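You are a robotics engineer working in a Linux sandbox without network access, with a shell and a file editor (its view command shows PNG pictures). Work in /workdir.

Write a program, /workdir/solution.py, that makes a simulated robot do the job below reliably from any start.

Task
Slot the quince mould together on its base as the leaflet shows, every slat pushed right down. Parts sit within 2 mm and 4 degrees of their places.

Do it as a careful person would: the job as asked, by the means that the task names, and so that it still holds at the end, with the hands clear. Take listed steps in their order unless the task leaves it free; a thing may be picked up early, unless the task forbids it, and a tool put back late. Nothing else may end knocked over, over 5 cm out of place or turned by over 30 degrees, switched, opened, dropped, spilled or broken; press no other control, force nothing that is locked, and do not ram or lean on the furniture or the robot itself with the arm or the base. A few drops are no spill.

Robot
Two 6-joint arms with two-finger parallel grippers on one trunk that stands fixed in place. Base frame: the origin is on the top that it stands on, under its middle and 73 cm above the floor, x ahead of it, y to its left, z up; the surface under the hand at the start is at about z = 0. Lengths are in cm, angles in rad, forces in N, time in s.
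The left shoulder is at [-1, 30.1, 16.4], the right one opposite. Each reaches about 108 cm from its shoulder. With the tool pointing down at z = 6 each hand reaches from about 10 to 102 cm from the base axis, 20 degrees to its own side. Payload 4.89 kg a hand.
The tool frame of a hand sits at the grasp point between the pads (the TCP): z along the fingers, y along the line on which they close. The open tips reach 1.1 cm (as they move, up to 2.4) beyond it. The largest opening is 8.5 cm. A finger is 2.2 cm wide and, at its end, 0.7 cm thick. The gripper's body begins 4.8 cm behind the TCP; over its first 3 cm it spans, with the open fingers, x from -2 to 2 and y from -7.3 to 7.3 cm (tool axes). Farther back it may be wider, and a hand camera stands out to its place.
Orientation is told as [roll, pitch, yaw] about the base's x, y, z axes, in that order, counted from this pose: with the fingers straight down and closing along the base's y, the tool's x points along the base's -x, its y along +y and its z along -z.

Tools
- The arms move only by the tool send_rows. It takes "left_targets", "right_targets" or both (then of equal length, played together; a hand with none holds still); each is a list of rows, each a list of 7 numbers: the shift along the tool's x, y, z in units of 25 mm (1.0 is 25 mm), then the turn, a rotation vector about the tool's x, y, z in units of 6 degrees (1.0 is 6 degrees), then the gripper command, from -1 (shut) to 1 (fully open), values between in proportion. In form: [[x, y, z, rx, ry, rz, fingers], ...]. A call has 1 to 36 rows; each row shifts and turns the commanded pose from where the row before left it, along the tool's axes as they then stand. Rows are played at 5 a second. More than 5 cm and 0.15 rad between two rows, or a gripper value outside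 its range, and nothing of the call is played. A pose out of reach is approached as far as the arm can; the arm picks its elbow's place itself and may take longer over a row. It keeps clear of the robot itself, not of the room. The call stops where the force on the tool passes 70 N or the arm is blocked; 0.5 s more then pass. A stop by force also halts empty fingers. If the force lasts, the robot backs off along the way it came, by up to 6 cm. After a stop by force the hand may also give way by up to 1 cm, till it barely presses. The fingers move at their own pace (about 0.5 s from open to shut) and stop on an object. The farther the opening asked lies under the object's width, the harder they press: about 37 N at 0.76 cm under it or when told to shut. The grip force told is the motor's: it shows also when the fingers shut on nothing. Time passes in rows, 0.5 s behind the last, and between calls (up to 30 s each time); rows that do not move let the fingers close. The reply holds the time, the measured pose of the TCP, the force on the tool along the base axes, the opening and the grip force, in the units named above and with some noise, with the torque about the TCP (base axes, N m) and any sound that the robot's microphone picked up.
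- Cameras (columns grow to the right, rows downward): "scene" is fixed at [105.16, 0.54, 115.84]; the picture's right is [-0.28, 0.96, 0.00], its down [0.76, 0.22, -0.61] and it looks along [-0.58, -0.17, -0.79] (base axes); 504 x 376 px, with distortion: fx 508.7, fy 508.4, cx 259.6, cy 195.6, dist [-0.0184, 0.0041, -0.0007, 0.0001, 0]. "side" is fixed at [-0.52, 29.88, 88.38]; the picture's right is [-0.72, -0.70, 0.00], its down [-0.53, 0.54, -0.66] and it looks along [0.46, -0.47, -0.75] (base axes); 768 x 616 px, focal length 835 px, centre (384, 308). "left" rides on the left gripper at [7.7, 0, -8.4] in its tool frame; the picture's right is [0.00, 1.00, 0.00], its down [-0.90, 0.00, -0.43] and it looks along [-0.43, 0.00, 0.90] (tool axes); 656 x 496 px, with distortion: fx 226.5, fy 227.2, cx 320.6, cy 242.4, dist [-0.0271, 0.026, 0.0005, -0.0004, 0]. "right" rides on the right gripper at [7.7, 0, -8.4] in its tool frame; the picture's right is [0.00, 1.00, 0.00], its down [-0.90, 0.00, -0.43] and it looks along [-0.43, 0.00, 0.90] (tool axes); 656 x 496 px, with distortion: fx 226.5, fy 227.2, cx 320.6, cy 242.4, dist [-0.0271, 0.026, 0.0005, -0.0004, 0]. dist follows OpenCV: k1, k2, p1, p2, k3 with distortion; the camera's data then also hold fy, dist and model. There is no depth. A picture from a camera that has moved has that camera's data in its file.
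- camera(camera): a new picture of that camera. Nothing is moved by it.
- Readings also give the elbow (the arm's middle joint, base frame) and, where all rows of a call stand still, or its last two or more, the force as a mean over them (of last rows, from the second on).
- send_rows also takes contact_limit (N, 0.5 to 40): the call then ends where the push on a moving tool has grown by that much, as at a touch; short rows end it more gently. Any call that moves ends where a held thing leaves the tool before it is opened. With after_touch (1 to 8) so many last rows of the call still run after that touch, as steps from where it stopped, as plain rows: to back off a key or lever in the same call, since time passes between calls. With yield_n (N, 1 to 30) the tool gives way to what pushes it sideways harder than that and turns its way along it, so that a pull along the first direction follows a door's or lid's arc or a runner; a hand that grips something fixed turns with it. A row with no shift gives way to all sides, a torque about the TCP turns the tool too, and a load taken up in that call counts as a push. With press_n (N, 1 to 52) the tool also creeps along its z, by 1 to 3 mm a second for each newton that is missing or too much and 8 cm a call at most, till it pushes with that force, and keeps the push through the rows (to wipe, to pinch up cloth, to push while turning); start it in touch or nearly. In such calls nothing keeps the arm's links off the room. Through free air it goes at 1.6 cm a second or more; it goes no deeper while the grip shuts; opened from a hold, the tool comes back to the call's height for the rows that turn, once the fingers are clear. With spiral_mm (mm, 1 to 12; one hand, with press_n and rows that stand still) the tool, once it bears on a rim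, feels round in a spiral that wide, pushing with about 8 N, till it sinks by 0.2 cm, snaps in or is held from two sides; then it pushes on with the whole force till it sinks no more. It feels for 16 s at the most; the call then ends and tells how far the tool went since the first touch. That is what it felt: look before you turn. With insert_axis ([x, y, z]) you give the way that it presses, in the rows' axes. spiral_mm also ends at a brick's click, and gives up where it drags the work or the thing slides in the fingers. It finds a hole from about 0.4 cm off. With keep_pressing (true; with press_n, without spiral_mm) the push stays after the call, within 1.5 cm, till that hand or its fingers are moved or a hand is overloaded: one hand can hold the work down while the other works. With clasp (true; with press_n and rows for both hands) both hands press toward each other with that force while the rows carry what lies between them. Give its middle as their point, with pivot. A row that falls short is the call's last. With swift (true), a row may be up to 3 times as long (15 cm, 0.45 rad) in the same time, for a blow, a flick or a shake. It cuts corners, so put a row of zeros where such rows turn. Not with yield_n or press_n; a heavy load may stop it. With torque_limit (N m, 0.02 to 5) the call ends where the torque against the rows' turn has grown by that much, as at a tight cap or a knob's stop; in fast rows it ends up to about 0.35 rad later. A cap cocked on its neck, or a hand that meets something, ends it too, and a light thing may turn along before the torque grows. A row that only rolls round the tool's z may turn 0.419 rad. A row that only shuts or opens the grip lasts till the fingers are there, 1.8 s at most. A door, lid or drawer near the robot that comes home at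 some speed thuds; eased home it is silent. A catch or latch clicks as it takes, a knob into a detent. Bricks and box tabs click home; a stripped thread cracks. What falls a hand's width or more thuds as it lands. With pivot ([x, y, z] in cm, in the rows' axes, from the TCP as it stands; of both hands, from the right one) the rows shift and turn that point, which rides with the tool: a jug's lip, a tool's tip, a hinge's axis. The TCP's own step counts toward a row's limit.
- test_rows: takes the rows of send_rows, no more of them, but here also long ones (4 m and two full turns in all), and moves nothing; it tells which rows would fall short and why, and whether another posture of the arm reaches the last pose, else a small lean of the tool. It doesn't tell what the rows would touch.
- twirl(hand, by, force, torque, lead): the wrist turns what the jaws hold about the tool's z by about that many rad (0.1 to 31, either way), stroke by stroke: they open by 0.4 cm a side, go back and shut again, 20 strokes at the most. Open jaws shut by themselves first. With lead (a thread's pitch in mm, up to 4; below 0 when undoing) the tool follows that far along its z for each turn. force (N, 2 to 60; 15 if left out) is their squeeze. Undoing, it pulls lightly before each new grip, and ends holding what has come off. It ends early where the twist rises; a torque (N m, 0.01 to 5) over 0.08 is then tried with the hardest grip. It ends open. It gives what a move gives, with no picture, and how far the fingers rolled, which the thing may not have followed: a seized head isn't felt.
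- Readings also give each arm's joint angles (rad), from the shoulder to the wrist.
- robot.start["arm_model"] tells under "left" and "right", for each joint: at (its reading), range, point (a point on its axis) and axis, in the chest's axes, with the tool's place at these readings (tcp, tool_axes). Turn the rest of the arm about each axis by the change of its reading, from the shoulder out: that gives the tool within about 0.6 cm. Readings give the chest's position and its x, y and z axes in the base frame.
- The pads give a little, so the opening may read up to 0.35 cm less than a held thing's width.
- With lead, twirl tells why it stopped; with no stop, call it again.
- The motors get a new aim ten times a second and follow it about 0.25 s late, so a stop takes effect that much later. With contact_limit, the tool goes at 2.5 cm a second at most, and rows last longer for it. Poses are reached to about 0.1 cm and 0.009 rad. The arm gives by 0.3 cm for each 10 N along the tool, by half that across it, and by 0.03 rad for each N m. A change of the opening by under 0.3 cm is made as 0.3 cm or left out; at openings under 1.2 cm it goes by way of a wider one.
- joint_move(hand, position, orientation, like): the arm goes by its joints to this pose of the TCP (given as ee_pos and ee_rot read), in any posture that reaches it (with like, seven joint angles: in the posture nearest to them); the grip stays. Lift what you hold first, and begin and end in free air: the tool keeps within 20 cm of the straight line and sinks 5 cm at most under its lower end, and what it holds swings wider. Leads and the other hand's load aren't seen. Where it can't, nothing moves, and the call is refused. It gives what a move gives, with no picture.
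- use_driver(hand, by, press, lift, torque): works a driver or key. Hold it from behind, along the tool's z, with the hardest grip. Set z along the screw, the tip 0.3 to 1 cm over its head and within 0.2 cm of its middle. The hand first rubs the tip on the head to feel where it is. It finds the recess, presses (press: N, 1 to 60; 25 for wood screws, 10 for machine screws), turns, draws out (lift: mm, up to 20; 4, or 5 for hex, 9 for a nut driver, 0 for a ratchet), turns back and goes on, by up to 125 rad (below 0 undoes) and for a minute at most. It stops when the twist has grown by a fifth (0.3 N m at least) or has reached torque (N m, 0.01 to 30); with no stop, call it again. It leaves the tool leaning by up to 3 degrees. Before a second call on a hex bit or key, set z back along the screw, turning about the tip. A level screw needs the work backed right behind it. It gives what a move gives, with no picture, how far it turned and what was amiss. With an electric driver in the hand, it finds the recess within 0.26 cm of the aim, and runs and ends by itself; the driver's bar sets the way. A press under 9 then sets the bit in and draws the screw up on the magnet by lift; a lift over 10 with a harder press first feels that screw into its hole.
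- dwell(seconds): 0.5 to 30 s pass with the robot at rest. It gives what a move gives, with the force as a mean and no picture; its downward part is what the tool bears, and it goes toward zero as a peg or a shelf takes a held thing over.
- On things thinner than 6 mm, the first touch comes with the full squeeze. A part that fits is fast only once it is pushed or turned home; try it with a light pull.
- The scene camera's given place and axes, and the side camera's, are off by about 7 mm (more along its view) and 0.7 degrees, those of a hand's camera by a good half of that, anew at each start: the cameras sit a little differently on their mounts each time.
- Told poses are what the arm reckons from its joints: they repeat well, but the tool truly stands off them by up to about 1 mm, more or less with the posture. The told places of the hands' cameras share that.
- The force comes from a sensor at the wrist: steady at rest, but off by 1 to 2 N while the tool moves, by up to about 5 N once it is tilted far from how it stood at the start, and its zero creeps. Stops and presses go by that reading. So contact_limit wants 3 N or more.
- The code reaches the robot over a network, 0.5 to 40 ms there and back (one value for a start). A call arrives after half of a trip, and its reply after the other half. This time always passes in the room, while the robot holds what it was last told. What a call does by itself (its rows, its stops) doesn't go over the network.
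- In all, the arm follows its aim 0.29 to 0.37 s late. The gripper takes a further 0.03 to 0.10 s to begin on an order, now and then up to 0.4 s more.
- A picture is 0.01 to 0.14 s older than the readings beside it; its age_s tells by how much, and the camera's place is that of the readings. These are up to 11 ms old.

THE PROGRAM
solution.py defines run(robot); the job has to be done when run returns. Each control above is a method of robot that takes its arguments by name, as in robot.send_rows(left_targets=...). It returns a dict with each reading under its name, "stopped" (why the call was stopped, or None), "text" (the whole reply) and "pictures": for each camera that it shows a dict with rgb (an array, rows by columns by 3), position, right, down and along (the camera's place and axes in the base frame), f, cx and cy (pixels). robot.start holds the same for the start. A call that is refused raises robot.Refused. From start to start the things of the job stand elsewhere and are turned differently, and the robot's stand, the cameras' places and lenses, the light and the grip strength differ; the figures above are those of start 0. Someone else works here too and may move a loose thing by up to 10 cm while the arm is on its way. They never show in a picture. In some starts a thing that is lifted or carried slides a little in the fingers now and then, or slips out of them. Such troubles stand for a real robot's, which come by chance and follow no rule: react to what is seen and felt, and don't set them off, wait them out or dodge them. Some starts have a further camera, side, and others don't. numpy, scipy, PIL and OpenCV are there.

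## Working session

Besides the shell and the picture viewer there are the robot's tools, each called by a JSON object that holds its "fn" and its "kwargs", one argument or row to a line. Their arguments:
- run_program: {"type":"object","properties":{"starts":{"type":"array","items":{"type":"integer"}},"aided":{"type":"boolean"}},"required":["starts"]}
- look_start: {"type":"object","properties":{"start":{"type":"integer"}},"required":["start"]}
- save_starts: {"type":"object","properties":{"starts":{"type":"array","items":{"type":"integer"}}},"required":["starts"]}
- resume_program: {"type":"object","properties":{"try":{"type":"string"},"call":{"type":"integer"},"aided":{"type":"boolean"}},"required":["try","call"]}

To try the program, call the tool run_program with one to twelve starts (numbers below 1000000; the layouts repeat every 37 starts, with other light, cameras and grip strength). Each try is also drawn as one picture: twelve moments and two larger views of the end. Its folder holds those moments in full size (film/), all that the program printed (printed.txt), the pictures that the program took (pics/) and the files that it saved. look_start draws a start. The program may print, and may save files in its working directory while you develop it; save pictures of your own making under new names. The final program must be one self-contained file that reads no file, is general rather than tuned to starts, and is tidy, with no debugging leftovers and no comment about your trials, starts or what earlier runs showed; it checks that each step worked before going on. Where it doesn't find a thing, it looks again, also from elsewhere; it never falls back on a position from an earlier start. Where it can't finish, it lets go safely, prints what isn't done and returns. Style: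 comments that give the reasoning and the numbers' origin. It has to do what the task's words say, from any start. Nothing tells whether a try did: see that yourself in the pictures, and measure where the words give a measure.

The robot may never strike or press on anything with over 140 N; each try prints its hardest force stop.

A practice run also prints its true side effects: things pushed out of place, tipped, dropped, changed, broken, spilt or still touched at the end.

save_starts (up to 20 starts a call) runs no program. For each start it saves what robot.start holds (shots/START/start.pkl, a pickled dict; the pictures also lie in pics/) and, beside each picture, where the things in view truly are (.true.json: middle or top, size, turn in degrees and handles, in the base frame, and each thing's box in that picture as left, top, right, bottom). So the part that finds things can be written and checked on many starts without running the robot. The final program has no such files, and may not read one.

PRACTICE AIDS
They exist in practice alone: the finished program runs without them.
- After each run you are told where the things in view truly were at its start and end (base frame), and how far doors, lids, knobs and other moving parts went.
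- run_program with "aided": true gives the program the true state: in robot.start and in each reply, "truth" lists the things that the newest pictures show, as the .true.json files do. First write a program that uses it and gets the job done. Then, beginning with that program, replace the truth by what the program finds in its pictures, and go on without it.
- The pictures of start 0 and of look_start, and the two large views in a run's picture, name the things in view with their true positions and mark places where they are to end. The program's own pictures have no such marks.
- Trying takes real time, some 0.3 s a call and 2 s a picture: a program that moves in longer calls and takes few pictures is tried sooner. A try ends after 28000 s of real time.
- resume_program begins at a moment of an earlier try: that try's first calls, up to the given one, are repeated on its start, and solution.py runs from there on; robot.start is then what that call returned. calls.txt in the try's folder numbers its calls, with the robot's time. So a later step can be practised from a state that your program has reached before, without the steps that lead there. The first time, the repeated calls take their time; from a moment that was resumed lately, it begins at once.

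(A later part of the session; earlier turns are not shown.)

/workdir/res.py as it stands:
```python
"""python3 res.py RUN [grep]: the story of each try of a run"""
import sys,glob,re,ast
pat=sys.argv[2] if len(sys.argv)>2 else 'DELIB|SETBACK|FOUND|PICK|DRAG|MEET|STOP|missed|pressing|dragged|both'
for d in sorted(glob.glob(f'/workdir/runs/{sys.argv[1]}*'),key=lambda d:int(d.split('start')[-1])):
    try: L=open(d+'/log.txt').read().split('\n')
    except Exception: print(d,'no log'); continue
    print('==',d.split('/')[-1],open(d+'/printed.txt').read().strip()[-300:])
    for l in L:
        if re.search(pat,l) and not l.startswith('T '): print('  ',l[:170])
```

```bash
cd /workdir; tail -15 runs/034_start79/printed.txt | cut -c1-200; tail -3 runs/034_start79/calls.txt | cut -c1-200; for s in 74 75 77 79; do python3 res.py 034_start$s "DELIB|SETBACK|FOUND|PICK|DRAG|MEET|STOP|missed|STRAI" | cut -c1-150 | head -34; done
```

```text
95 156.1 s test_rows
96 159.3 s send_rows
97 159.3 s camera
== 034_start74 Not done: the first thin slat lies where no hand can get at it. Not in place: first thin slat, second thin slat, first end slat, second
   DELIBERATE DROP at row 7 of 16
   STOP 140.9 deliberate
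   SETBACK Setback('the second side rail slipped out of the fingers')
   FOUND second side rail [31, 32, 33, 34, 35, 36] (37.13 14.36 2.68 | -90.7 -1.7 -49.2) 0.176
   FOUND second side rail [37, 38, 39, 40, 41, 42] (37.14 14.36 2.69 | -92.3 -1.8 -49.3) 0.221
   PICK right roll 1 (6.20 -1.46 -2.60 | 90.0 0.0 0.0) at (41.20 9.74 4.34 | -2.3 -1.8 -49.3) 7.0 1.85
   MEET right (34.20 -1.03 26.03 | 45.0 0.0 0.0) taker roll 0 (0.00 0.00 -0.66 | 0.0 0.0 0.0) (28.00 1.37 26.37 | -45.0 0.0 0.0)
   DELIBERATE DROP at row 6 of 13
   STOP 383.8 deliberate
   SETBACK Setback('the first thin slat slipped out of the fingers')
   FOUND first thin slat [65, 66, 67, 68, 69, 70] (33.10 -24.68 0.23 | 91.3 0.9 -178.8) 0.122
   DRAG right (33.09 -24.67 2.93 | 0.0 0.0 1.2) [-6.998 -0.146  0.   ]
   FOUND first thin slat [72, 73, 74, 75, 76, 77] (36.74 -11.19 2.90 | -83.4 -0.2 91.8) 0.038
   FOUND first thin slat [78, 79, 80, 81, 82, 83] (34.46 -6.24 4.67 | 172.0 0.2 91.6) 0.043
   FOUND first thin slat [84, 85, 86, 87, 88, 89] (31.08 -24.67 0.21 | 88.3 -0.2 -178.9) 0.103
   FOUND first thin slat [90, 91, 92, 93, 94, 95] (38.29 -12.45 5.84 | -141.6 5.3 -86.1) 0.05
   DRAG right (31.08 -24.68 2.91 | 0.0 0.0 1.1) [-4.999 -0.095  0.   ]
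   FOUND first thin slat [97, 98, 99, 100, 101, 102] (32.65 -11.85 4.49 | 144.8 -0.1 90.7) 0.055
   FOUND first thin slat [103, 104, 105, 106, 107, 108] (34.24 -5.80 4.62 | 171.8 -0.4 90.4) 0.054
   DRAG right (31.36 -11.87 8.73 | 0.0 0.0 0.7) [ 0.092 -6.999  0.   ]
   FOUND first thin slat [110, 111, 112, 113, 114, 115] (34.27 -11.64 4.62 | 171.5 -0.1 90.6) 0.06
== 034_start75 Not done: the left arm was held up. Not in place: first thin slat, second thin slat, first end slat, second end slat.
   DELIBERATE DROP at row 7 of 16
   STOP 136.7 deliberate
   SETBACK Setback('the second side rail slipped out of the fingers')
   FOUND second side rail [29, 30, 31, 32, 33, 34] (37.71 10.88 2.84 | -91.5 -2.4 -41.4) 0.188
   PICK right roll 1 (-6.20 -1.46 -2.60 | 90.0 0.0 0.0) at (33.05 15.05 4.04 | -1.5 -2.4 -41.4) 7.0 1.85
   MEET right (21.80 -1.03 26.03 | 45.0 0.0 0.0) taker roll 0 (0.00 0.00 -0.66 | 0.0 0.0 0.0) (28.00 1.37 26.37 | -45.0 0.0 0.0)
   DELIBERATE DROP at row 5 of 13
   STOP 308.8 deliberate
   SETBACK Setback('the first thin slat slipped out of the fingers')
   FOUND first thin slat [53, 54, 55, 56, 57, 58] (34.84 -9.93 4.73 | -172.5 0.3 97.8) 0.029
   FOUND first thin slat [59, 60, 61, 62, 63, 64] (32.81 -29.39 3.67 | 35.5 0.3 -168.9) 0.109
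   DRAG right (32.55 -28.11 7.90 | 0.0 0.0 11.1) [-6.869 -1.346  0.   ]
   FOUND first thin slat [66, 67, 68, 69, 70, 71] (32.90 -37.41 3.04 | -1.3 0.5 14.9) 0.054
   DRAG right (32.91 -37.35 7.69 | 0.0 0.0 14.9) [-0.643  2.416  0.   ]
   FOUND first thin slat [73, 74, 75, 76, 77, 78] (31.02 -30.19 2.02 | 90.5 -0.1 -164.9) 0.114
   PICK right roll 1 (3.60 -2.08 -2.25 | 90.0 0.0 0.0) at (34.49 -29.24 4.09 | -0.5 0.1 15.1) 6.3 2.0
     missed 5.52 4.5
   SETBACK Setback('the fingers missed the first thin slat')
   FOUND first thin slat [80, 81, 82, 83, 84, 85] (31.16 -30.78 1.98 | 87.3 -0.5 -165.5) 0.088
   DRAG left (31.16 -30.79 4.68 | 0.0 0.0 -75.5) [-4.84  -1.255  0.   ]
   SETBACK Setback('the left arm was held up')
   SETBACK Setback('the left arm was held up')
   SETBACK Setback('the left arm was held up')
   SETBACK Setback('the left arm was held up')
   SETBACK Setback('the left arm was held up')
   SETBACK Setback('the left arm was held up')
   SETBACK Setback('the left arm was held up')
   SETBACK Setback('the left arm was held up')
   SETBACK Setback('the left arm was held up')
   SETBACK Setback('the left arm was held up')
   SETBACK Setback('the left arm was held up')
   SETBACK Setback('the left arm was held up')
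   SETBACK Setback('the left arm was held up')
== 034_start77 Not done: the first thin slat lies where no hand can get at it. Not in place: first thin slat, second thin slat, first end slat, second
   DELIBERATE DROP at row 6 of 11
   STOP 185.1 deliberate
   SETBACK Setback('the first thin slat slipped out of the fingers')
   FOUND first thin slat [37, 38, 39, 40, 41, 42] (35.25 -25.35 2.51 | 76.2 -0.0 -174.5) 0.143
   DRAG right (35.26 -25.42 5.20 | 0.0 0.0 5.5) [-4.977 -0.478  0.   ]
   FOUND first thin slat [44, 45, 46, 47, 48, 49] (32.24 -25.71 2.46 | 83.2 3.3 -172.9) 0.147
   DRAG right (32.23 -25.75 5.16 | 0.0 0.0 7.1) [-4.962 -0.614  0.   ]
   FOUND first thin slat [51, 52, 53, 54, 55, 56] (29.43 -25.99 2.20 | -108.9 -10.8 7.1) 0.167
   DRAG right (29.37 -25.90 4.88 | 0.0 0.0 7.1) [-2.481 -0.309  0.   ]
   FOUND first thin slat [58, 59, 60, 61, 62, 63] (28.23 -25.94 1.39 | -123.7 -1.1 4.5) 0.134
   DRAG right (28.21 -25.77 4.04 | 0.0 0.0 4.5) [-2.492 -0.194  0.   ]
   FOUND first thin slat [65, 66, 67, 68, 69, 70] (27.17 -26.18 1.23 | 125.0 0.2 -172.4) 0.146
   DRAG right (27.14 -26.01 3.87 | 0.0 0.0 7.6) [-2.478 -0.33   0.   ]
   FOUND first thin slat [72, 73, 74, 75, 76, 77] (26.28 -26.44 1.15 | -121.7 0.1 9.9) 0.143
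/workdir/runs/034_start79 no log
```

```bash
cd /workdir && free -m | head -2; ls runs/034_start79/pics | tail -8; grep -n "DRAG" -A14 runs/034_start74/log.txt | grep -v "spot\|leaflet" | head -12 | cut -c1-420; head -3 runs/034_start74/calls.txt; grep -n "held up" -B3 runs/034_start75/log.txt | head -20 | cut -c1-220
```

```text
               total        used        free      shared  buff/cache   available
Mem:            3984         312        3731          13         129        3671
106_left.json
106_left.png
109_left.json
109_left.png
113_left.json
113_left.png
116_left.json
116_left.png
217:DRAG right (33.09 -24.67 2.93 | 0.0 0.0 1.2) [-6.998 -0.146  0.   ]
--
274:DRAG right (31.08 -24.68 2.91 | 0.0 0.0 1.1) [-4.999 -0.095  0.   ]
--
303:DRAG right (31.36 -11.87 8.73 | 0.0 0.0 0.7) [ 0.092 -6.999  0.   ]
317-FOUND first thin slat [110, 111, 112, 113, 114, 115] (34.27 -11.64 4.62 | 171.5 -0.1 90.6) 0.06
1 4.2 s send_rows
2 6.9 s send_rows
3 6.9 s test_rows
249-DRAG left (31.16 -30.79 4.68 | 0.0 0.0 -75.5) [-4.84  -1.255  0.   ]
250-T 86 642.1 hand (31.15 -30.70 6.41 | 0.1 0.4 -75.3) [('mould base', [34.0, -6.6, 1.3], -82.0, 0), ('side rail', [39.5, -5.7, 4.5], -82.0, 0), ('middle rail', [33.9, -6.5, 4.5], -82.0, 0), ('side rail', [28.4, -7.3, 4
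251-NOTE 656.8 left hand out of reach, approached as far as the arm can row 3 (row 3: the arm would meet the other arm; short by 0.8 cm and 0.0 rad)
252:SETBACK Setback('the left arm was held up')
253-NOTE 657.8 left hand out of reach, approached as far as the arm can row 1 (row 1: the arm would meet the other arm; short by 0.9 cm and 0.0 rad)
254-NOTE 658.9 left hand out of reach, approached as far as the arm can row 1 (row 1: the arm would meet the other arm; short by 3.6 cm and 0.0 rad)
255:SETBACK Setback('the left arm was held up')
256-NOTE 659.9 left hand out of reach, approached as far as the arm can row 1 (row 1: the arm would meet the other arm; short by 0.9 cm and 0.0 rad)
257-NOTE 660.9 left hand out of reach, approached as far as the arm can row 1 (row 1: the arm would meet the other arm; short by 3.6 cm and 0.0 rad)
258:SETBACK Setback('the left arm was held up')
259-NOTE 661.9 left hand out of reach, approached as far as the arm can row 1 (row 1: the arm would meet the other arm; short by 0.9 cm and 0.0 rad)
260-NOTE 662.9 left hand out of reach, approached as far as the arm can row 1 (row 1: the arm would meet the other arm; short by 3.6 cm and 0.0 rad)
261:SETBACK Setback('the left arm was held up')
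262-NOTE 663.9 left hand out of reach, approached as far as the arm can row 1 (row 1: the arm would meet the other arm; short by 0.9 cm and 0.0 rad)
263-NOTE 665.1 left hand out of reach, approached as far as the arm can row 1 (row 1: the arm would meet the other arm; short by 3.6 cm and 0.0 rad)
264:SETBACK Setback('the left arm was held up')
265-NOTE 666.1 left hand out of reach, approached as far as the arm can row 1 (row 1: the arm would meet the other arm; short by 0.9 cm and 0.0 rad)
266-NOTE 667.1 left hand out of reach, approached as far as the arm can row 1 (row 1: the arm would meet the other arm; short by 3.6 cm and 0.0 rad)
267:SETBACK Setback('the left arm was held up')
268-NOTE 668.2 left hand out of reach, approached as far as the arm can row 1 (row 1: the arm would meet the other arm; short by 0.9 cm and 0.0 rad)
```

```bash
cd /workdir && python3 dbg.py 3 0.9 034_start74:72,73,74,75,76,77
```

```text
(no output)
```

View /workdir/tmp/a.png

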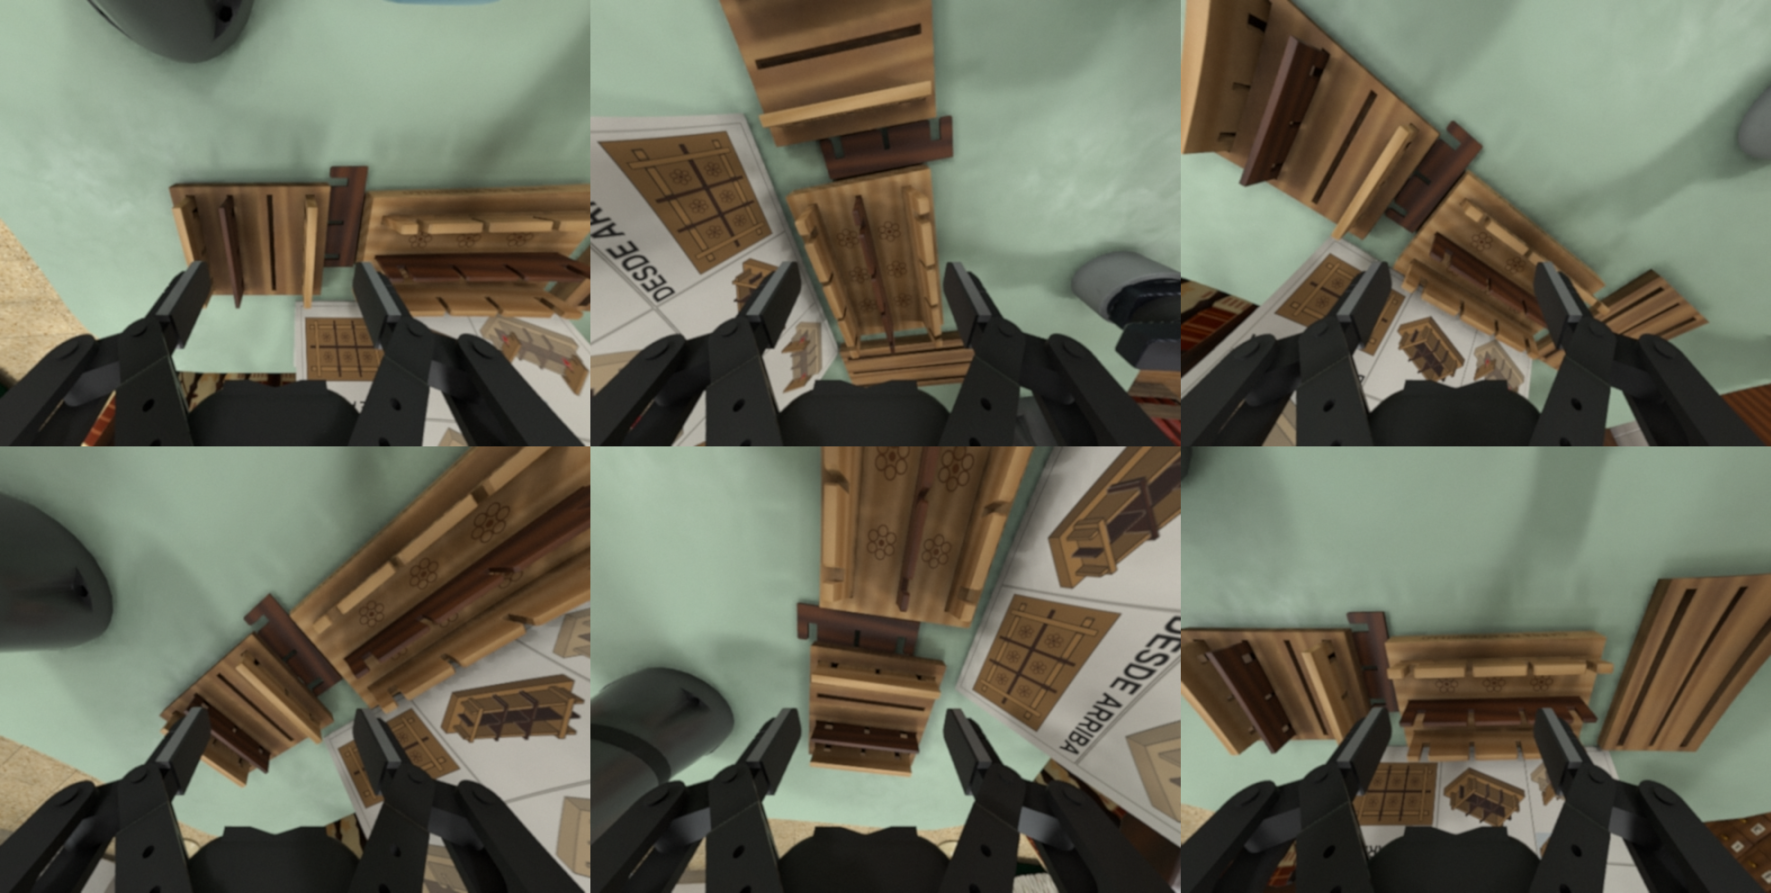

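```bash
cd /workdir
for s in 76 82; do python3 res.py 034_start$s "DELIB|SETBACK|FOUND|PICK|DRAG|MEET|missed|STRAI" | sed 's/\[[0-9]*, [0-9, ]*\]//' | cut -c1-120 | head -64; done; ls runs/034_start79/pics | grep png | tr '\n' ' '
```

```text
== 034_start76 
   DELIBERATE DROP at row 6 of 16
   SETBACK Setback('the middle rail slipped out of the fingers')
   FOUND middle rail  (33.22 7.18 2.69 | -74.6 0.2 179.8) 0.131
   DRAG left (33.22 7.26 5.38 | 0.0 0.0 -0.2) [-9.5    0.038  0.   ]
   FOUND middle rail  (32.72 7.14 2.52 | -67.4 1.7 -179.8) 0.07
   DRAG left (32.71 7.26 5.20 | 0.0 0.0 0.2) [-7.   -0.03  0.  ]
   FOUND middle rail  (32.70 7.28 2.65 | -74.8 0.4 179.7) 0.097
   DRAG left (32.70 7.35 5.34 | 0.0 0.0 -0.3) [-7.     0.038  0.   ]
   FOUND middle rail  (32.85 7.31 2.66 | -74.8 0.4 179.8) 0.104
   DRAG left (32.84 7.39 5.35 | 0.0 0.0 -0.2) [-7.     0.029  0.   ]
   FOUND middle rail  (32.69 7.33 2.65 | -75.1 0.3 179.8) 0.101
   DRAG left (32.69 7.41 5.34 | 0.0 0.0 -0.2) [-7.     0.021  0.   ]
   FOUND middle rail  (32.70 7.34 2.63 | -74.7 0.3 179.8) 0.105
   DRAG left (32.70 7.42 5.32 | 0.0 0.0 -0.2) [-7.     0.023  0.   ]
   FOUND middle rail  (32.70 7.35 2.63 | -74.8 0.4 179.8) 0.113
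   DRAG left (32.70 7.43 5.32 | 0.0 0.0 -0.2) [-7.     0.024  0.   ]
   FOUND middle rail  (32.69 7.37 2.62 | -74.6 0.4 179.8) 0.106
   DRAG left (32.68 7.45 5.31 | 0.0 0.0 -0.2) [-7.     0.021  0.   ]
   FOUND middle rail  (32.90 7.44 2.61 | -75.1 0.3 -179.8) 0.12
   DRAG left (32.90 7.52 5.30 | 0.0 0.0 0.2) [-7.    -0.024  0.   ]
   FOUND middle rail  (32.88 7.52 2.58 | -74.8 0.2 -179.6) 0.128
   DRAG left (32.88 7.60 5.27 | 0.0 0.0 0.4) [-7.    -0.054  0.   ]
   FOUND middle rail  (32.68 7.57 2.60 | -75.5 0.2 -179.5) 0.129
   DRAG left (32.68 7.64 5.29 | 0.0 0.0 0.5) [-7.    -0.063  0.   ]
   FOUND middle rail  (32.68 7.55 2.59 | -75.1 0.3 -179.4) 0.13
   DRAG left (32.67 7.63 5.28 | 0.0 0.0 0.6) [-7.    -0.079  0.   ]
   FOUND middle rail  (32.87 7.62 2.56 | -75.3 0.2 -179.1) 0.129
   DRAG left (32.87 7.70 5.25 | 0.0 0.0 0.9) [-6.999 -0.108  0.   ]
   FOUND middle rail  (31.82 7.70 2.56 | -75.7 0.1 -179.1) 0.141
   DRAG left (31.82 7.77 5.25 | 0.0 0.0 0.9) [-6.999 -0.107  0.   ]
   FOUND middle rail  (31.79 7.71 2.56 | -76.1 0.1 -179.1) 0.133
   DRAG left (31.78 7.79 5.25 | 0.0 0.0 0.9) [-6.999 -0.109  0.   ]
   FOUND middle rail  (31.88 7.73 2.56 | -76.0 0.1 -179.2) 0.139
   DRAG left (31.88 7.80 5.25 | 0.0 0.0 0.8) [-6.999 -0.103  0.   ]
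   FOUND middle rail  (31.86 7.79 2.55 | -76.8 0.2 -179.1) 0.134
   DRAG left (31.86 7.86 5.24 | 0.0 0.0 0.9) [-6.999 -0.109  0.   ]
   FOUND middle rail  (32.01 7.82 2.56 | -76.3 0.1 -179.1) 0.133
   DRAG left (32.01 7.89 5.25 | 0.0 0.0 0.9) [-6.999 -0.105  0.   ]
   FOUND middle rail  (31.89 7.85 2.55 | 76.5 -0.1 0.9) 0.133
   DRAG left (31.88 7.92 5.24 | 0.0 0.0 0.9) [-6.999 -0.105  0.   ]
   FOUND middle rail  (31.86 7.89 2.55 | -76.9 0.1 -179.1) 0.131
   DRAG left (31.86 7.96 5.24 | 0.0 0.0 0.9) [-6.999 -0.106  0.   ]
   FOUND middle rail  (30.91 7.90 2.53 | -76.8 0.2 -179.1) 0.131
   DRAG left (30.91 7.97 5.22 | 0.0 0.0 0.9) [-6.999 -0.107  0.   ]
   FOUND middle rail  (30.91 7.93 2.52 | -76.9 0.2 -179.0) 0.132
   DRAG left (30.90 8.00 5.21 | 0.0 0.0 1.0) [-6.999 -0.118  0.   ]
   FOUND middle rail  (31.06 7.94 2.53 | -77.0 0.1 -179.1) 0.127
   DRAG left (31.05 8.01 5.22 | 0.0 0.0 0.9) [-6.999 -0.108  0.   ]
   FOUND middle rail  (30.61 7.93 2.53 | -77.2 0.2 -179.0) 0.133
   DRAG left (30.61 8.00 5.22 | 0.0 0.0 1.0) [-6.999 -0.125  0.   ]
   FOUND middle rail  (30.56 8.01 2.53 | -77.8 0.2 -178.6) 0.134
   DRAG left (30.56 8.07 5.22 | 0.0 0.0 1.4) [-6.998 -0.173  0.   ]
   FOUND middle rail  (28.46 7.93 2.53 | -77.1 0.2 -178.9) 0.142
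   DRAG left (28.46 8.00 5.22 | 0.0 0.0 1.1) [-4.999 -0.095  0.   ]
   FOUND middle rail  (23.85 7.89 2.51 | -77.2 0.3 -178.7) 0.167
   PICK left roll -1 (-6.20 0.46 -2.60 | -90.0 0.0 0.0) at (17.65 7.85 2.93 | -12.8 -0.3 1.3) 7.0 1.22
   MEET left (21.80 0.33 25.33 | -45.0 0.0 0.0) taker roll 0 (0.00 0.00 -0.67 | 0.0 0.0 0.0) (28.00 -1.37 26.37 | 45.0 0
   DELIBERATE DROP at row 3 of 12
   SETBACK Setback('the second end slat slipped out of the fingers')
   FOUND second end slat  (30.92 -41.84 3.05 | -0.3 0.2 -10.0) 0.1
   PICK right roll 0 (2.40 0.00 -0.46 | 0.0 0.0 0.0) at (33.29 -42.25 4.83 | -0.3 0.2 -10.0) 2.8 -0.19
== 034_start82 
   DELIBERATE DROP at row 4 of 11
   SETBACK Setback('the first side rail slipped out of the fingers')
   FOUND first side rail  (25.42 3.78 3.14 | -91.3 0.2 -178.6) 0.203
   PICK left roll -1 (-7.30 0.26 -2.60 | -90.0 0.0 0.0) at (18.12 3.59 3.37 | 1.3 -0.2 1.4) 7.0 1.21
   MEET left (20.70 0.18 25.18 | -45.0 0.0 0.0) taker roll 0 (0.00 0.00 -0.66 | 0.0 0.0 0.0) (28.00 -1.37 26.37 | 45.0 0
   DELIBERATE DROP at row 7 of 13
   SETBACK Setback('the second thin slat slipped out of the fingers')
   FOUND second thin slat  (31.48 -25.41 3.65 | -100.0 -24.9 -69.7) 0.143
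   PICK left roll -1 (2.40 0.58 -2.25 | -90.0 0.0 0.0) at (30.73 -23.10 3.16 | 10.0 24.9 110.3) 6.3 2.2
   MEET left (30.40 0.41 25.41 | -45.0 0.0 0.0) taker roll 0 (-2.40 0.00 -0.47 | 0.0 0.0 0.0) (25.60 -1.26 26.26 | 45.0 
   SETBACK Setback('the second thin slat did not enter the notches')
   SETBACK Setback('the second thin slat did not enter the notches')
   SETBACK Setback('the second thin slat did not enter the notches')
000_left.png 000_right.png 000_scene.png 000_side.png 006_right.png 009_right.png 011_right.png 014_right.png 016_right.png 020_right.png 025_left.png 027_left.png 030_left.png 032_left.png 035_left.png 038_left.png 042_left.png 046_left.png 048_left.png 058_left.png 061_left.png 065_left.png 068_left.png 072_left.png 075_left.png 079_left.png 099_left.png 102_left.png 106_left.png 109_left.png 113_left.png 116_left.png 
```

```bash
cd /workdir && wc -l src/*.py && cat src/c_find.py
```

```text
  525 src/a_geom.py
  207 src/b_scene.py
  244 src/c_find.py
  143 src/d_arm.py
  590 src/e_task.py
   77 src/z_debug.py
 1786 total


# ------------------------------------------------------------------ finding a part that has fallen
class Search:
    """Finds a part in any pose, from several views.

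    Straight edges that the known things don't explain are placed in space from pairs of views. The part
    is laid along each such line, rolled round it and slid along it, and the best poses are refined.
    """

    def __init__(self, scene, views, part):
        self.views, self.part, self.boards = views, part, scene.boards
        self.boxes = scene.boxes(without=part)
        self.edges, self.normals = part.outline()
        self.worth = [self.weigh(view, scene.edges(view, without=part)) for view in views]
        self.depth = [self.sight(view) for view in views]

    @staticmethod
    def weigh(view, known_edges):
        """What an edge of the part is worth at each pixel, for two blurs and 8 directions.

        That is 0.7 on a sharp edge, -0.3 on smooth wood, -1 away from wood and 0 on a known thing's edge.
        """
        k, pixel, _ = view.cells(known_edges[:, :3], known_edges[:, 3:6])
        known = np.zeros((8, *view.rgb.shape[:2]), np.uint8)
        for dk in (-1, 0, 1):
            known[(k + dk) % 8, pixel[:, 1], pixel[:, 0]] = 1
        new = np.array([cv2.dilate(m, np.ones((3, 3))) == 0 for m in known])
        wood = cv2.dilate(view.redness(), np.ones((7, 7))) > WOOD
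        return {blur: np.where(wood, new * (view.edge_maps(blur) - PLAIN), -1) for blur in (SHARP, WIDE)}

    def sight(self, view):
        """How far each pixel sees before it meets the hand or a known thing. Every second pixel will do."""
        v, u = np.indices(view.rgb.shape[:2])
        pixels = np.stack([u, v], -1)[::2, ::2]
        rays = view.rays(pixels.reshape(-1, 2) + 0.5)
        depth = np.minimum(free_path(view.eye, rays, self.boxes, 0), free_path(view.eye, rays, view.boxes, 0.3))
        return depth.reshape(pixels.shape[:2])[v // 2, u // 2] + 0.4

    def evidence(self, points, along, blur):
        """The worth of edges at these points in each view. One seen end on, or hidden, tells nothing."""
        found = []
        for view, worth, depth in zip(self.views, self.worth, self.depth):
            k, pixel, inside = view.cells(points, along)
            u, v = pixel[..., 0], pixel[..., 1]
            distance = norm(points - view.eye, axis=-1)
            broadside = 1 - (np.sum((points - view.eye) * along, -1) / distance) ** 2
            found.append(worth[blur][k, v, u] * broadside * (inside & (distance < depth[v, u])))
        return np.array(found)

    @staticmethod
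    def segments(view, worth):
        """The rays to both ends of each new straight edge of 2 cm (18 px) or more in a view."""
        grey = (70 * np.log1p(view.rgb[..., 1] / 8)).astype(np.uint8)  # so that edges in the shade count too
        ends = cv2.createLineSegmentDetector(cv2.LSD_REFINE_STD, 0.8, 0.6, 1.0).detect(grey)[0].reshape(-1, 2, 2)
        ends = np.clip(ends, 0, np.array(grey.shape[::-1]) - 1)
        d = ends[:, 1] - ends[:, 0]
        u, v = np.linspace(ends[:, 0], ends[:, 1], 12).round().astype(int).transpose(2, 0, 1)
        ends = ends[(norm(d, axis=1) > 18) & (worth[SHARP][direction(d), v, u].mean(0) > 0)]
        return view.rays(ends.reshape(-1, 2)).reshape(-1, 2, 3)

    def lines(self, count):
        """The end points of the likeliest new straight edges in space, from the table up to 13 cm above it."""
        rays = [self.segments(view, worth) for view, worth in zip(self.views, self.worth)]
        lines = []
        for (a, own), (b, others) in permutations(zip(self.views, rays), 2):
            planes = np.cross(others[:, 0], others[:, 1])
            depth = (planes @ (b.eye - a.eye))[:, None, None] / (np.einsum("mk,nek->mne", planes, own) + 1e-9)
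            ends = (a.eye + depth[..., None] * own).reshape(-1, 2, 3)
            length = norm(ends[:, 1] - ends[:, 0], axis=1)
            low = ((ends[..., 2] > -0.2) & (ends[..., 2] < 12.8)).all(1)
            lines.append(ends[low & (length > 2.5) & (length < self.part.length + 1)])
        lines = np.vstack(lines)
        span = lines[:, 1] - lines[:, 0]
        length = norm(span, axis=1)
        score = self.evidence(np.linspace(lines[:, 0], lines[:, 1], 12), span / length[:, None], SHARP).mean((0, 1))
        score *= np.sqrt(length)
        best = []
        while len(best) < count and score.max(initial=0) > 0:
            k = score.argmax()
            best.append(lines[k])
            same = norm(np.cross(lines - lines[k, 0], span[k] / length[k]), axis=2) < 0.25
            score[same.all(1)] = 0
        return best

    def scores(self, poses, blur, chosen=slice(None)):
        """The mean evidence for the part's edges. Those across it count double, since grain runs lengthwise."""
        edges, normals = self.edges[chosen], self.normals[chosen]
        points = apply_all(poses, edges[:, :3])
        found = self.evidence(points, apply_all(poses, edges[:, 3:6], False), blur)
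        for view, seen in zip(self.views, found):
            eyes = apply_all(inv(poses), view.eye[None])[:, 0]
            seen *= (np.einsum("nk,msk->nms", eyes, normals) > np.einsum("mk,msk->ms", edges[:, :3], normals)).any(2)
        weight = np.where(np.abs(edges[:, 3]) > 0.5, 1, 2)
        # No part lies below the table's or a board's top, but for an upright one in a slot that is 1.0 deep.
        over = [(np.abs(apply(inv(b.pose), points)[..., :2]) < np.subtract(b.half, 0.3)).all(2) for b in self.boards]
        ground = np.max([board.top * inside for board, inside in zip(self.boards, over)], 0)
        sunk = (ground - points[..., 2]).max(1) - np.where(np.abs(poses[:, 2, 2]) > 0.9, 1.2, 0.4)
        return found.mean(0) @ weight / weight.sum() - 0.1 * np.maximum(sunk, 0)

    def along_line(self, line):
        """Likely poses in which one of the part's four long edges lies on the line. Steps are about 3 px."""
        part, length = self.part, norm(line[1] - line[0])
        frame = pose(line.mean(0), Rotation.align_vectors([line[1] - line[0]], [(1, 0, 0)])[0].as_rotvec())
        rolls = np.array([rolled(a) for a in np.arange(0, 2 * np.pi, 0.07)])
        corners = [at(0, s * part.thickness / 2, z) for s in (-1, 1) for z in (0, part.height)]
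        poses = np.vstack([frame @ rolls @ corner for corner in corners])
        beside = (np.abs(self.edges[:, 3]) > 0.5) & (np.abs(self.edges[:, 0]) < length / 2)
        rough = self.scores(poses, SHARP, np.flatnonzero(beside)[::3 if length > 8 else 1])
        room = (part.length - length + 3) / 2
        slides = np.array([at(s) for s in np.arange(-room, room, 0.3)])
        found = []
        for _ in range(round(2 * length)):
            k = rough.argmax()
            rough[max(k - 1, 0):k + 2] = -np.inf
            slid = poses[k] @ slides
            found.append(slid[self.scores(slid, WIDE, slice(0, None, 3)).argmax()])
        return found

    def model(self, view, T):
        eye = apply(inv(T), view.eye)
        edges = self.edges[(np.einsum("mk,msk->ms", eye - self.edges[:, :3], self.normals) > 0).any(1)]
        return edges[view.sees(apply(T, edges[:, :3]), self.boxes, margin=0)]

    def best(self, guesses):
        """The part's likeliest pose and its score. The guesses and the 20 best unlike poses are refined."""
        poses = np.array([*guesses, *(T for line in self.lines(100) for T in self.along_line(line))])
        rough = self.scores(poses, WIDE)
        marks = apply_all(poses, np.array([(0, 0, 0), (0, 0, -self.part.height)]))
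        starts = list(guesses)
        for _ in range(20):
            k = rough.argmax()
            starts.append(poses[k])
            rough[(norm(marks - marks[k], axis=2) < 0.3).all(1)] = -np.inf
        spread = [0.5, 0.5, 0.5, 0.2, 0.1, 0.1]
        poses = np.array([fit(self.views, self.model, T, spread, (4, 2.5, 1.5)).pose for T in starts])
        scores = self.scores(poses, SHARP)
        self.all = poses, scores  # DBG
        return poses[scores.argmax()], scores.max()


# ------------------------------------------------------------------ ways to take up a loose part
# A grasp is the part's pose in the hand's frame. Roll counts quarter turns round the part, from its top edge.
# Ready means that the part can be set in from that grasp.
Hold = namedtuple("Hold", "grasp width roll ready cost")


def holds(part):
    """All grasps to choose from: by the faces from either long edge, and by the long edges from either face.

    The pads sit between the notches. The cost grows for a shallow or slanting grip, and by about
    1 for each time that the part must change hands before it can be set in.
    """
    usual = -part.hold[0, 3]
    places = (0, -6.2, 6.2, -7.3, 7.3) if part.is_rail else (usual, -usual, 3.6, -3.6)
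    found = []
    for x, roll, pitch in product(places, (0, 1, -1, 2), (0, 0.3, -0.3, 0.7, -0.7)):
        if roll % 2:  # The tips go past the part if there is room, or stop just short of what it lies on.
            width, across = part.height, part.thickness
            depths = across + np.array([1.3, 0.6, 0.1, -0.05, -0.2])
        else:
            width, across = part.thickness, part.height
            depths = part.hold[2, 3] + TIP - np.array([0, 0.7, 1.4])
        ready = roll == 0 and abs(x) == usual and abs(pitch) < 0.5
        if x * pitch < 0 and not ready:
            continue  # It would lean into the other hand's way.
        if ready:
            cost = 0.4 * (x != usual)
        else:
            cost = 1 if roll % 2 and x != 0 else 2.5
            cost += 0.4 * (not part.is_rail and x > 0) + 0.03 * abs(x)
        for depth in depths:
            hand = at(x, 0, -part.height / 2) @ rolled(roll * np.pi / 2) @ at(z=across / 2 - depth)
            hand = hand @ pitched(pitch) @ at(z=tip_reach(width))
            found.append(Hold(inv(hand), width, roll, ready, cost + 1.5 * abs(pitch) + 0.4 * (depths[0] - depth)))
    return found


def free_holds(part, T, obstacles):
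    """The grasps of the part at T that come from within 50 degrees of above and touch nothing else.

    Each comes with the part's pose as it counts it (its two ends are alike) and the opening to come in with:
    0.9 to spare on each side if there is room for that, else 0.35, which is still more than the aim's error.
    """
    found = []
    for Q, roll in product((T, T @ at(yaw=np.pi)), (0, 1, -1, 2)):
        options = [hold for hold in holds(part) if hold.roll == roll and (Q @ inv(hold.grasp))[2, 2] > 0.64]
        if not options:
            continue
        hands, width = np.array([Q @ inv(hold.grasp) for hold in options]), options[0].width
        free = clearance(hands, whole_hand(width), obstacles) > 0
        for margin in (0.9, 0.35):
            opening = width + 2 * margin
            gaps = [clearance(hands @ at(z=back), whole_hand(opening), obstacles + [part.box(T)]) for back in (0, 4)]
            fits = free & (np.min(gaps, 0) > 0)
            found += [(hold._replace(cost=hold.cost + 3 * (1 - hand[2, 2]) + 0.9 - margin), Q, opening)
                      for hold, hand, ok in zip(options, hands, fits) if ok]
            free &= ~fits
    return found


def drags(part, T, obstacles):
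    """Ways to slide the part at T into the open with the shut fingertips: cost, the hand's pose on it, shift."""
    middle, half = part.box(T)
    up = np.argmax(np.abs(middle[2, :3]))
    top = middle[:3, 3] + middle[:3, up] * half[up] * np.sign(middle[2, up])
    found = []
    for heading, distance in product(yaw_of(T) + np.arange(4) * np.pi / 2, (2.5, 5, 7, 9.5)):
        shift = distance * np.array([np.cos(heading), np.sin(heading), 0])
        way = np.array([pose(k * shift) for k in np.linspace(0, 1, 6)])
        # It touches things already, so what counts is that it goes no deeper into any of them.
        gaps = [np.minimum(clearance(way, [(middle, half)], [thing]), 0) for thing in obstacles]
        if any(gap.min() < gap[0] - 0.2 for gap in gaps):
            continue
        after = [hold.cost for hold, _, _ in free_holds(part, way[-1] @ T, obstacles)]
        cost = min(after, default=6) + 0.15 * distance
        for yaw in wrap(yaw_of(T) + np.array([0, np.pi / 2]), np.pi):
            hand = at(*top, yaw) @ at(z=TIP)
            if (clearance(way @ at(z=0.3) @ hand, whole_hand(0), obstacles) > 0.1).all():
                found.append((cost + 0.1 * abs(yaw), hand, shift))
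    return found


def meetings(part, giver_sign):
    """Ways to pass the held part on: cost, its pose, and the taker's hold with the part's pose as that counts it.

    The hands meet in a V, each leaning to its own arm's side, one on the part's faces and one on its edges.
    """
    found = []
    for hold, ends, swing in product(holds(part), (np.eye(4), at(yaw=np.pi)), (0, 0.3, -0.3)):
        giver, taker = inv(part.grasp), ends @ inv(hold.grasp)
        if hold.width == part.width or abs(taker[0, 2]) > 0.5:
            continue
        up, left = giver[:3, 2] + taker[:3, 2], giver_sign * (giver[:3, 2] - taker[:3, 2])
        T = np.eye(4)
        T[:3, :3] = [axis / norm(axis) for axis in (np.cross(left, up), left, up)]
        T = at(*MEETING, swing) @ T @ at(z=part.height / 2)
        turned = sum(abs(yaw_of(T @ hand)) for hand in (giver, taker))
        found.append((hold.cost + 0.2 * turned, T, hold, T @ ends))
    # The taker comes in opened by 3 and the giver leaves opened by 2.
    hand = carried(inv(part.grasp), whole_hand(part.width + 2))
    takers = np.array([inv(T) @ Q @ inv(hold.grasp) for _, T, hold, Q in found])
    free = clearance(takers, whole_hand(found[0][2].width + 3), hand) > 0.5
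    return [way for way, ok in zip(found, free) if ok]
```

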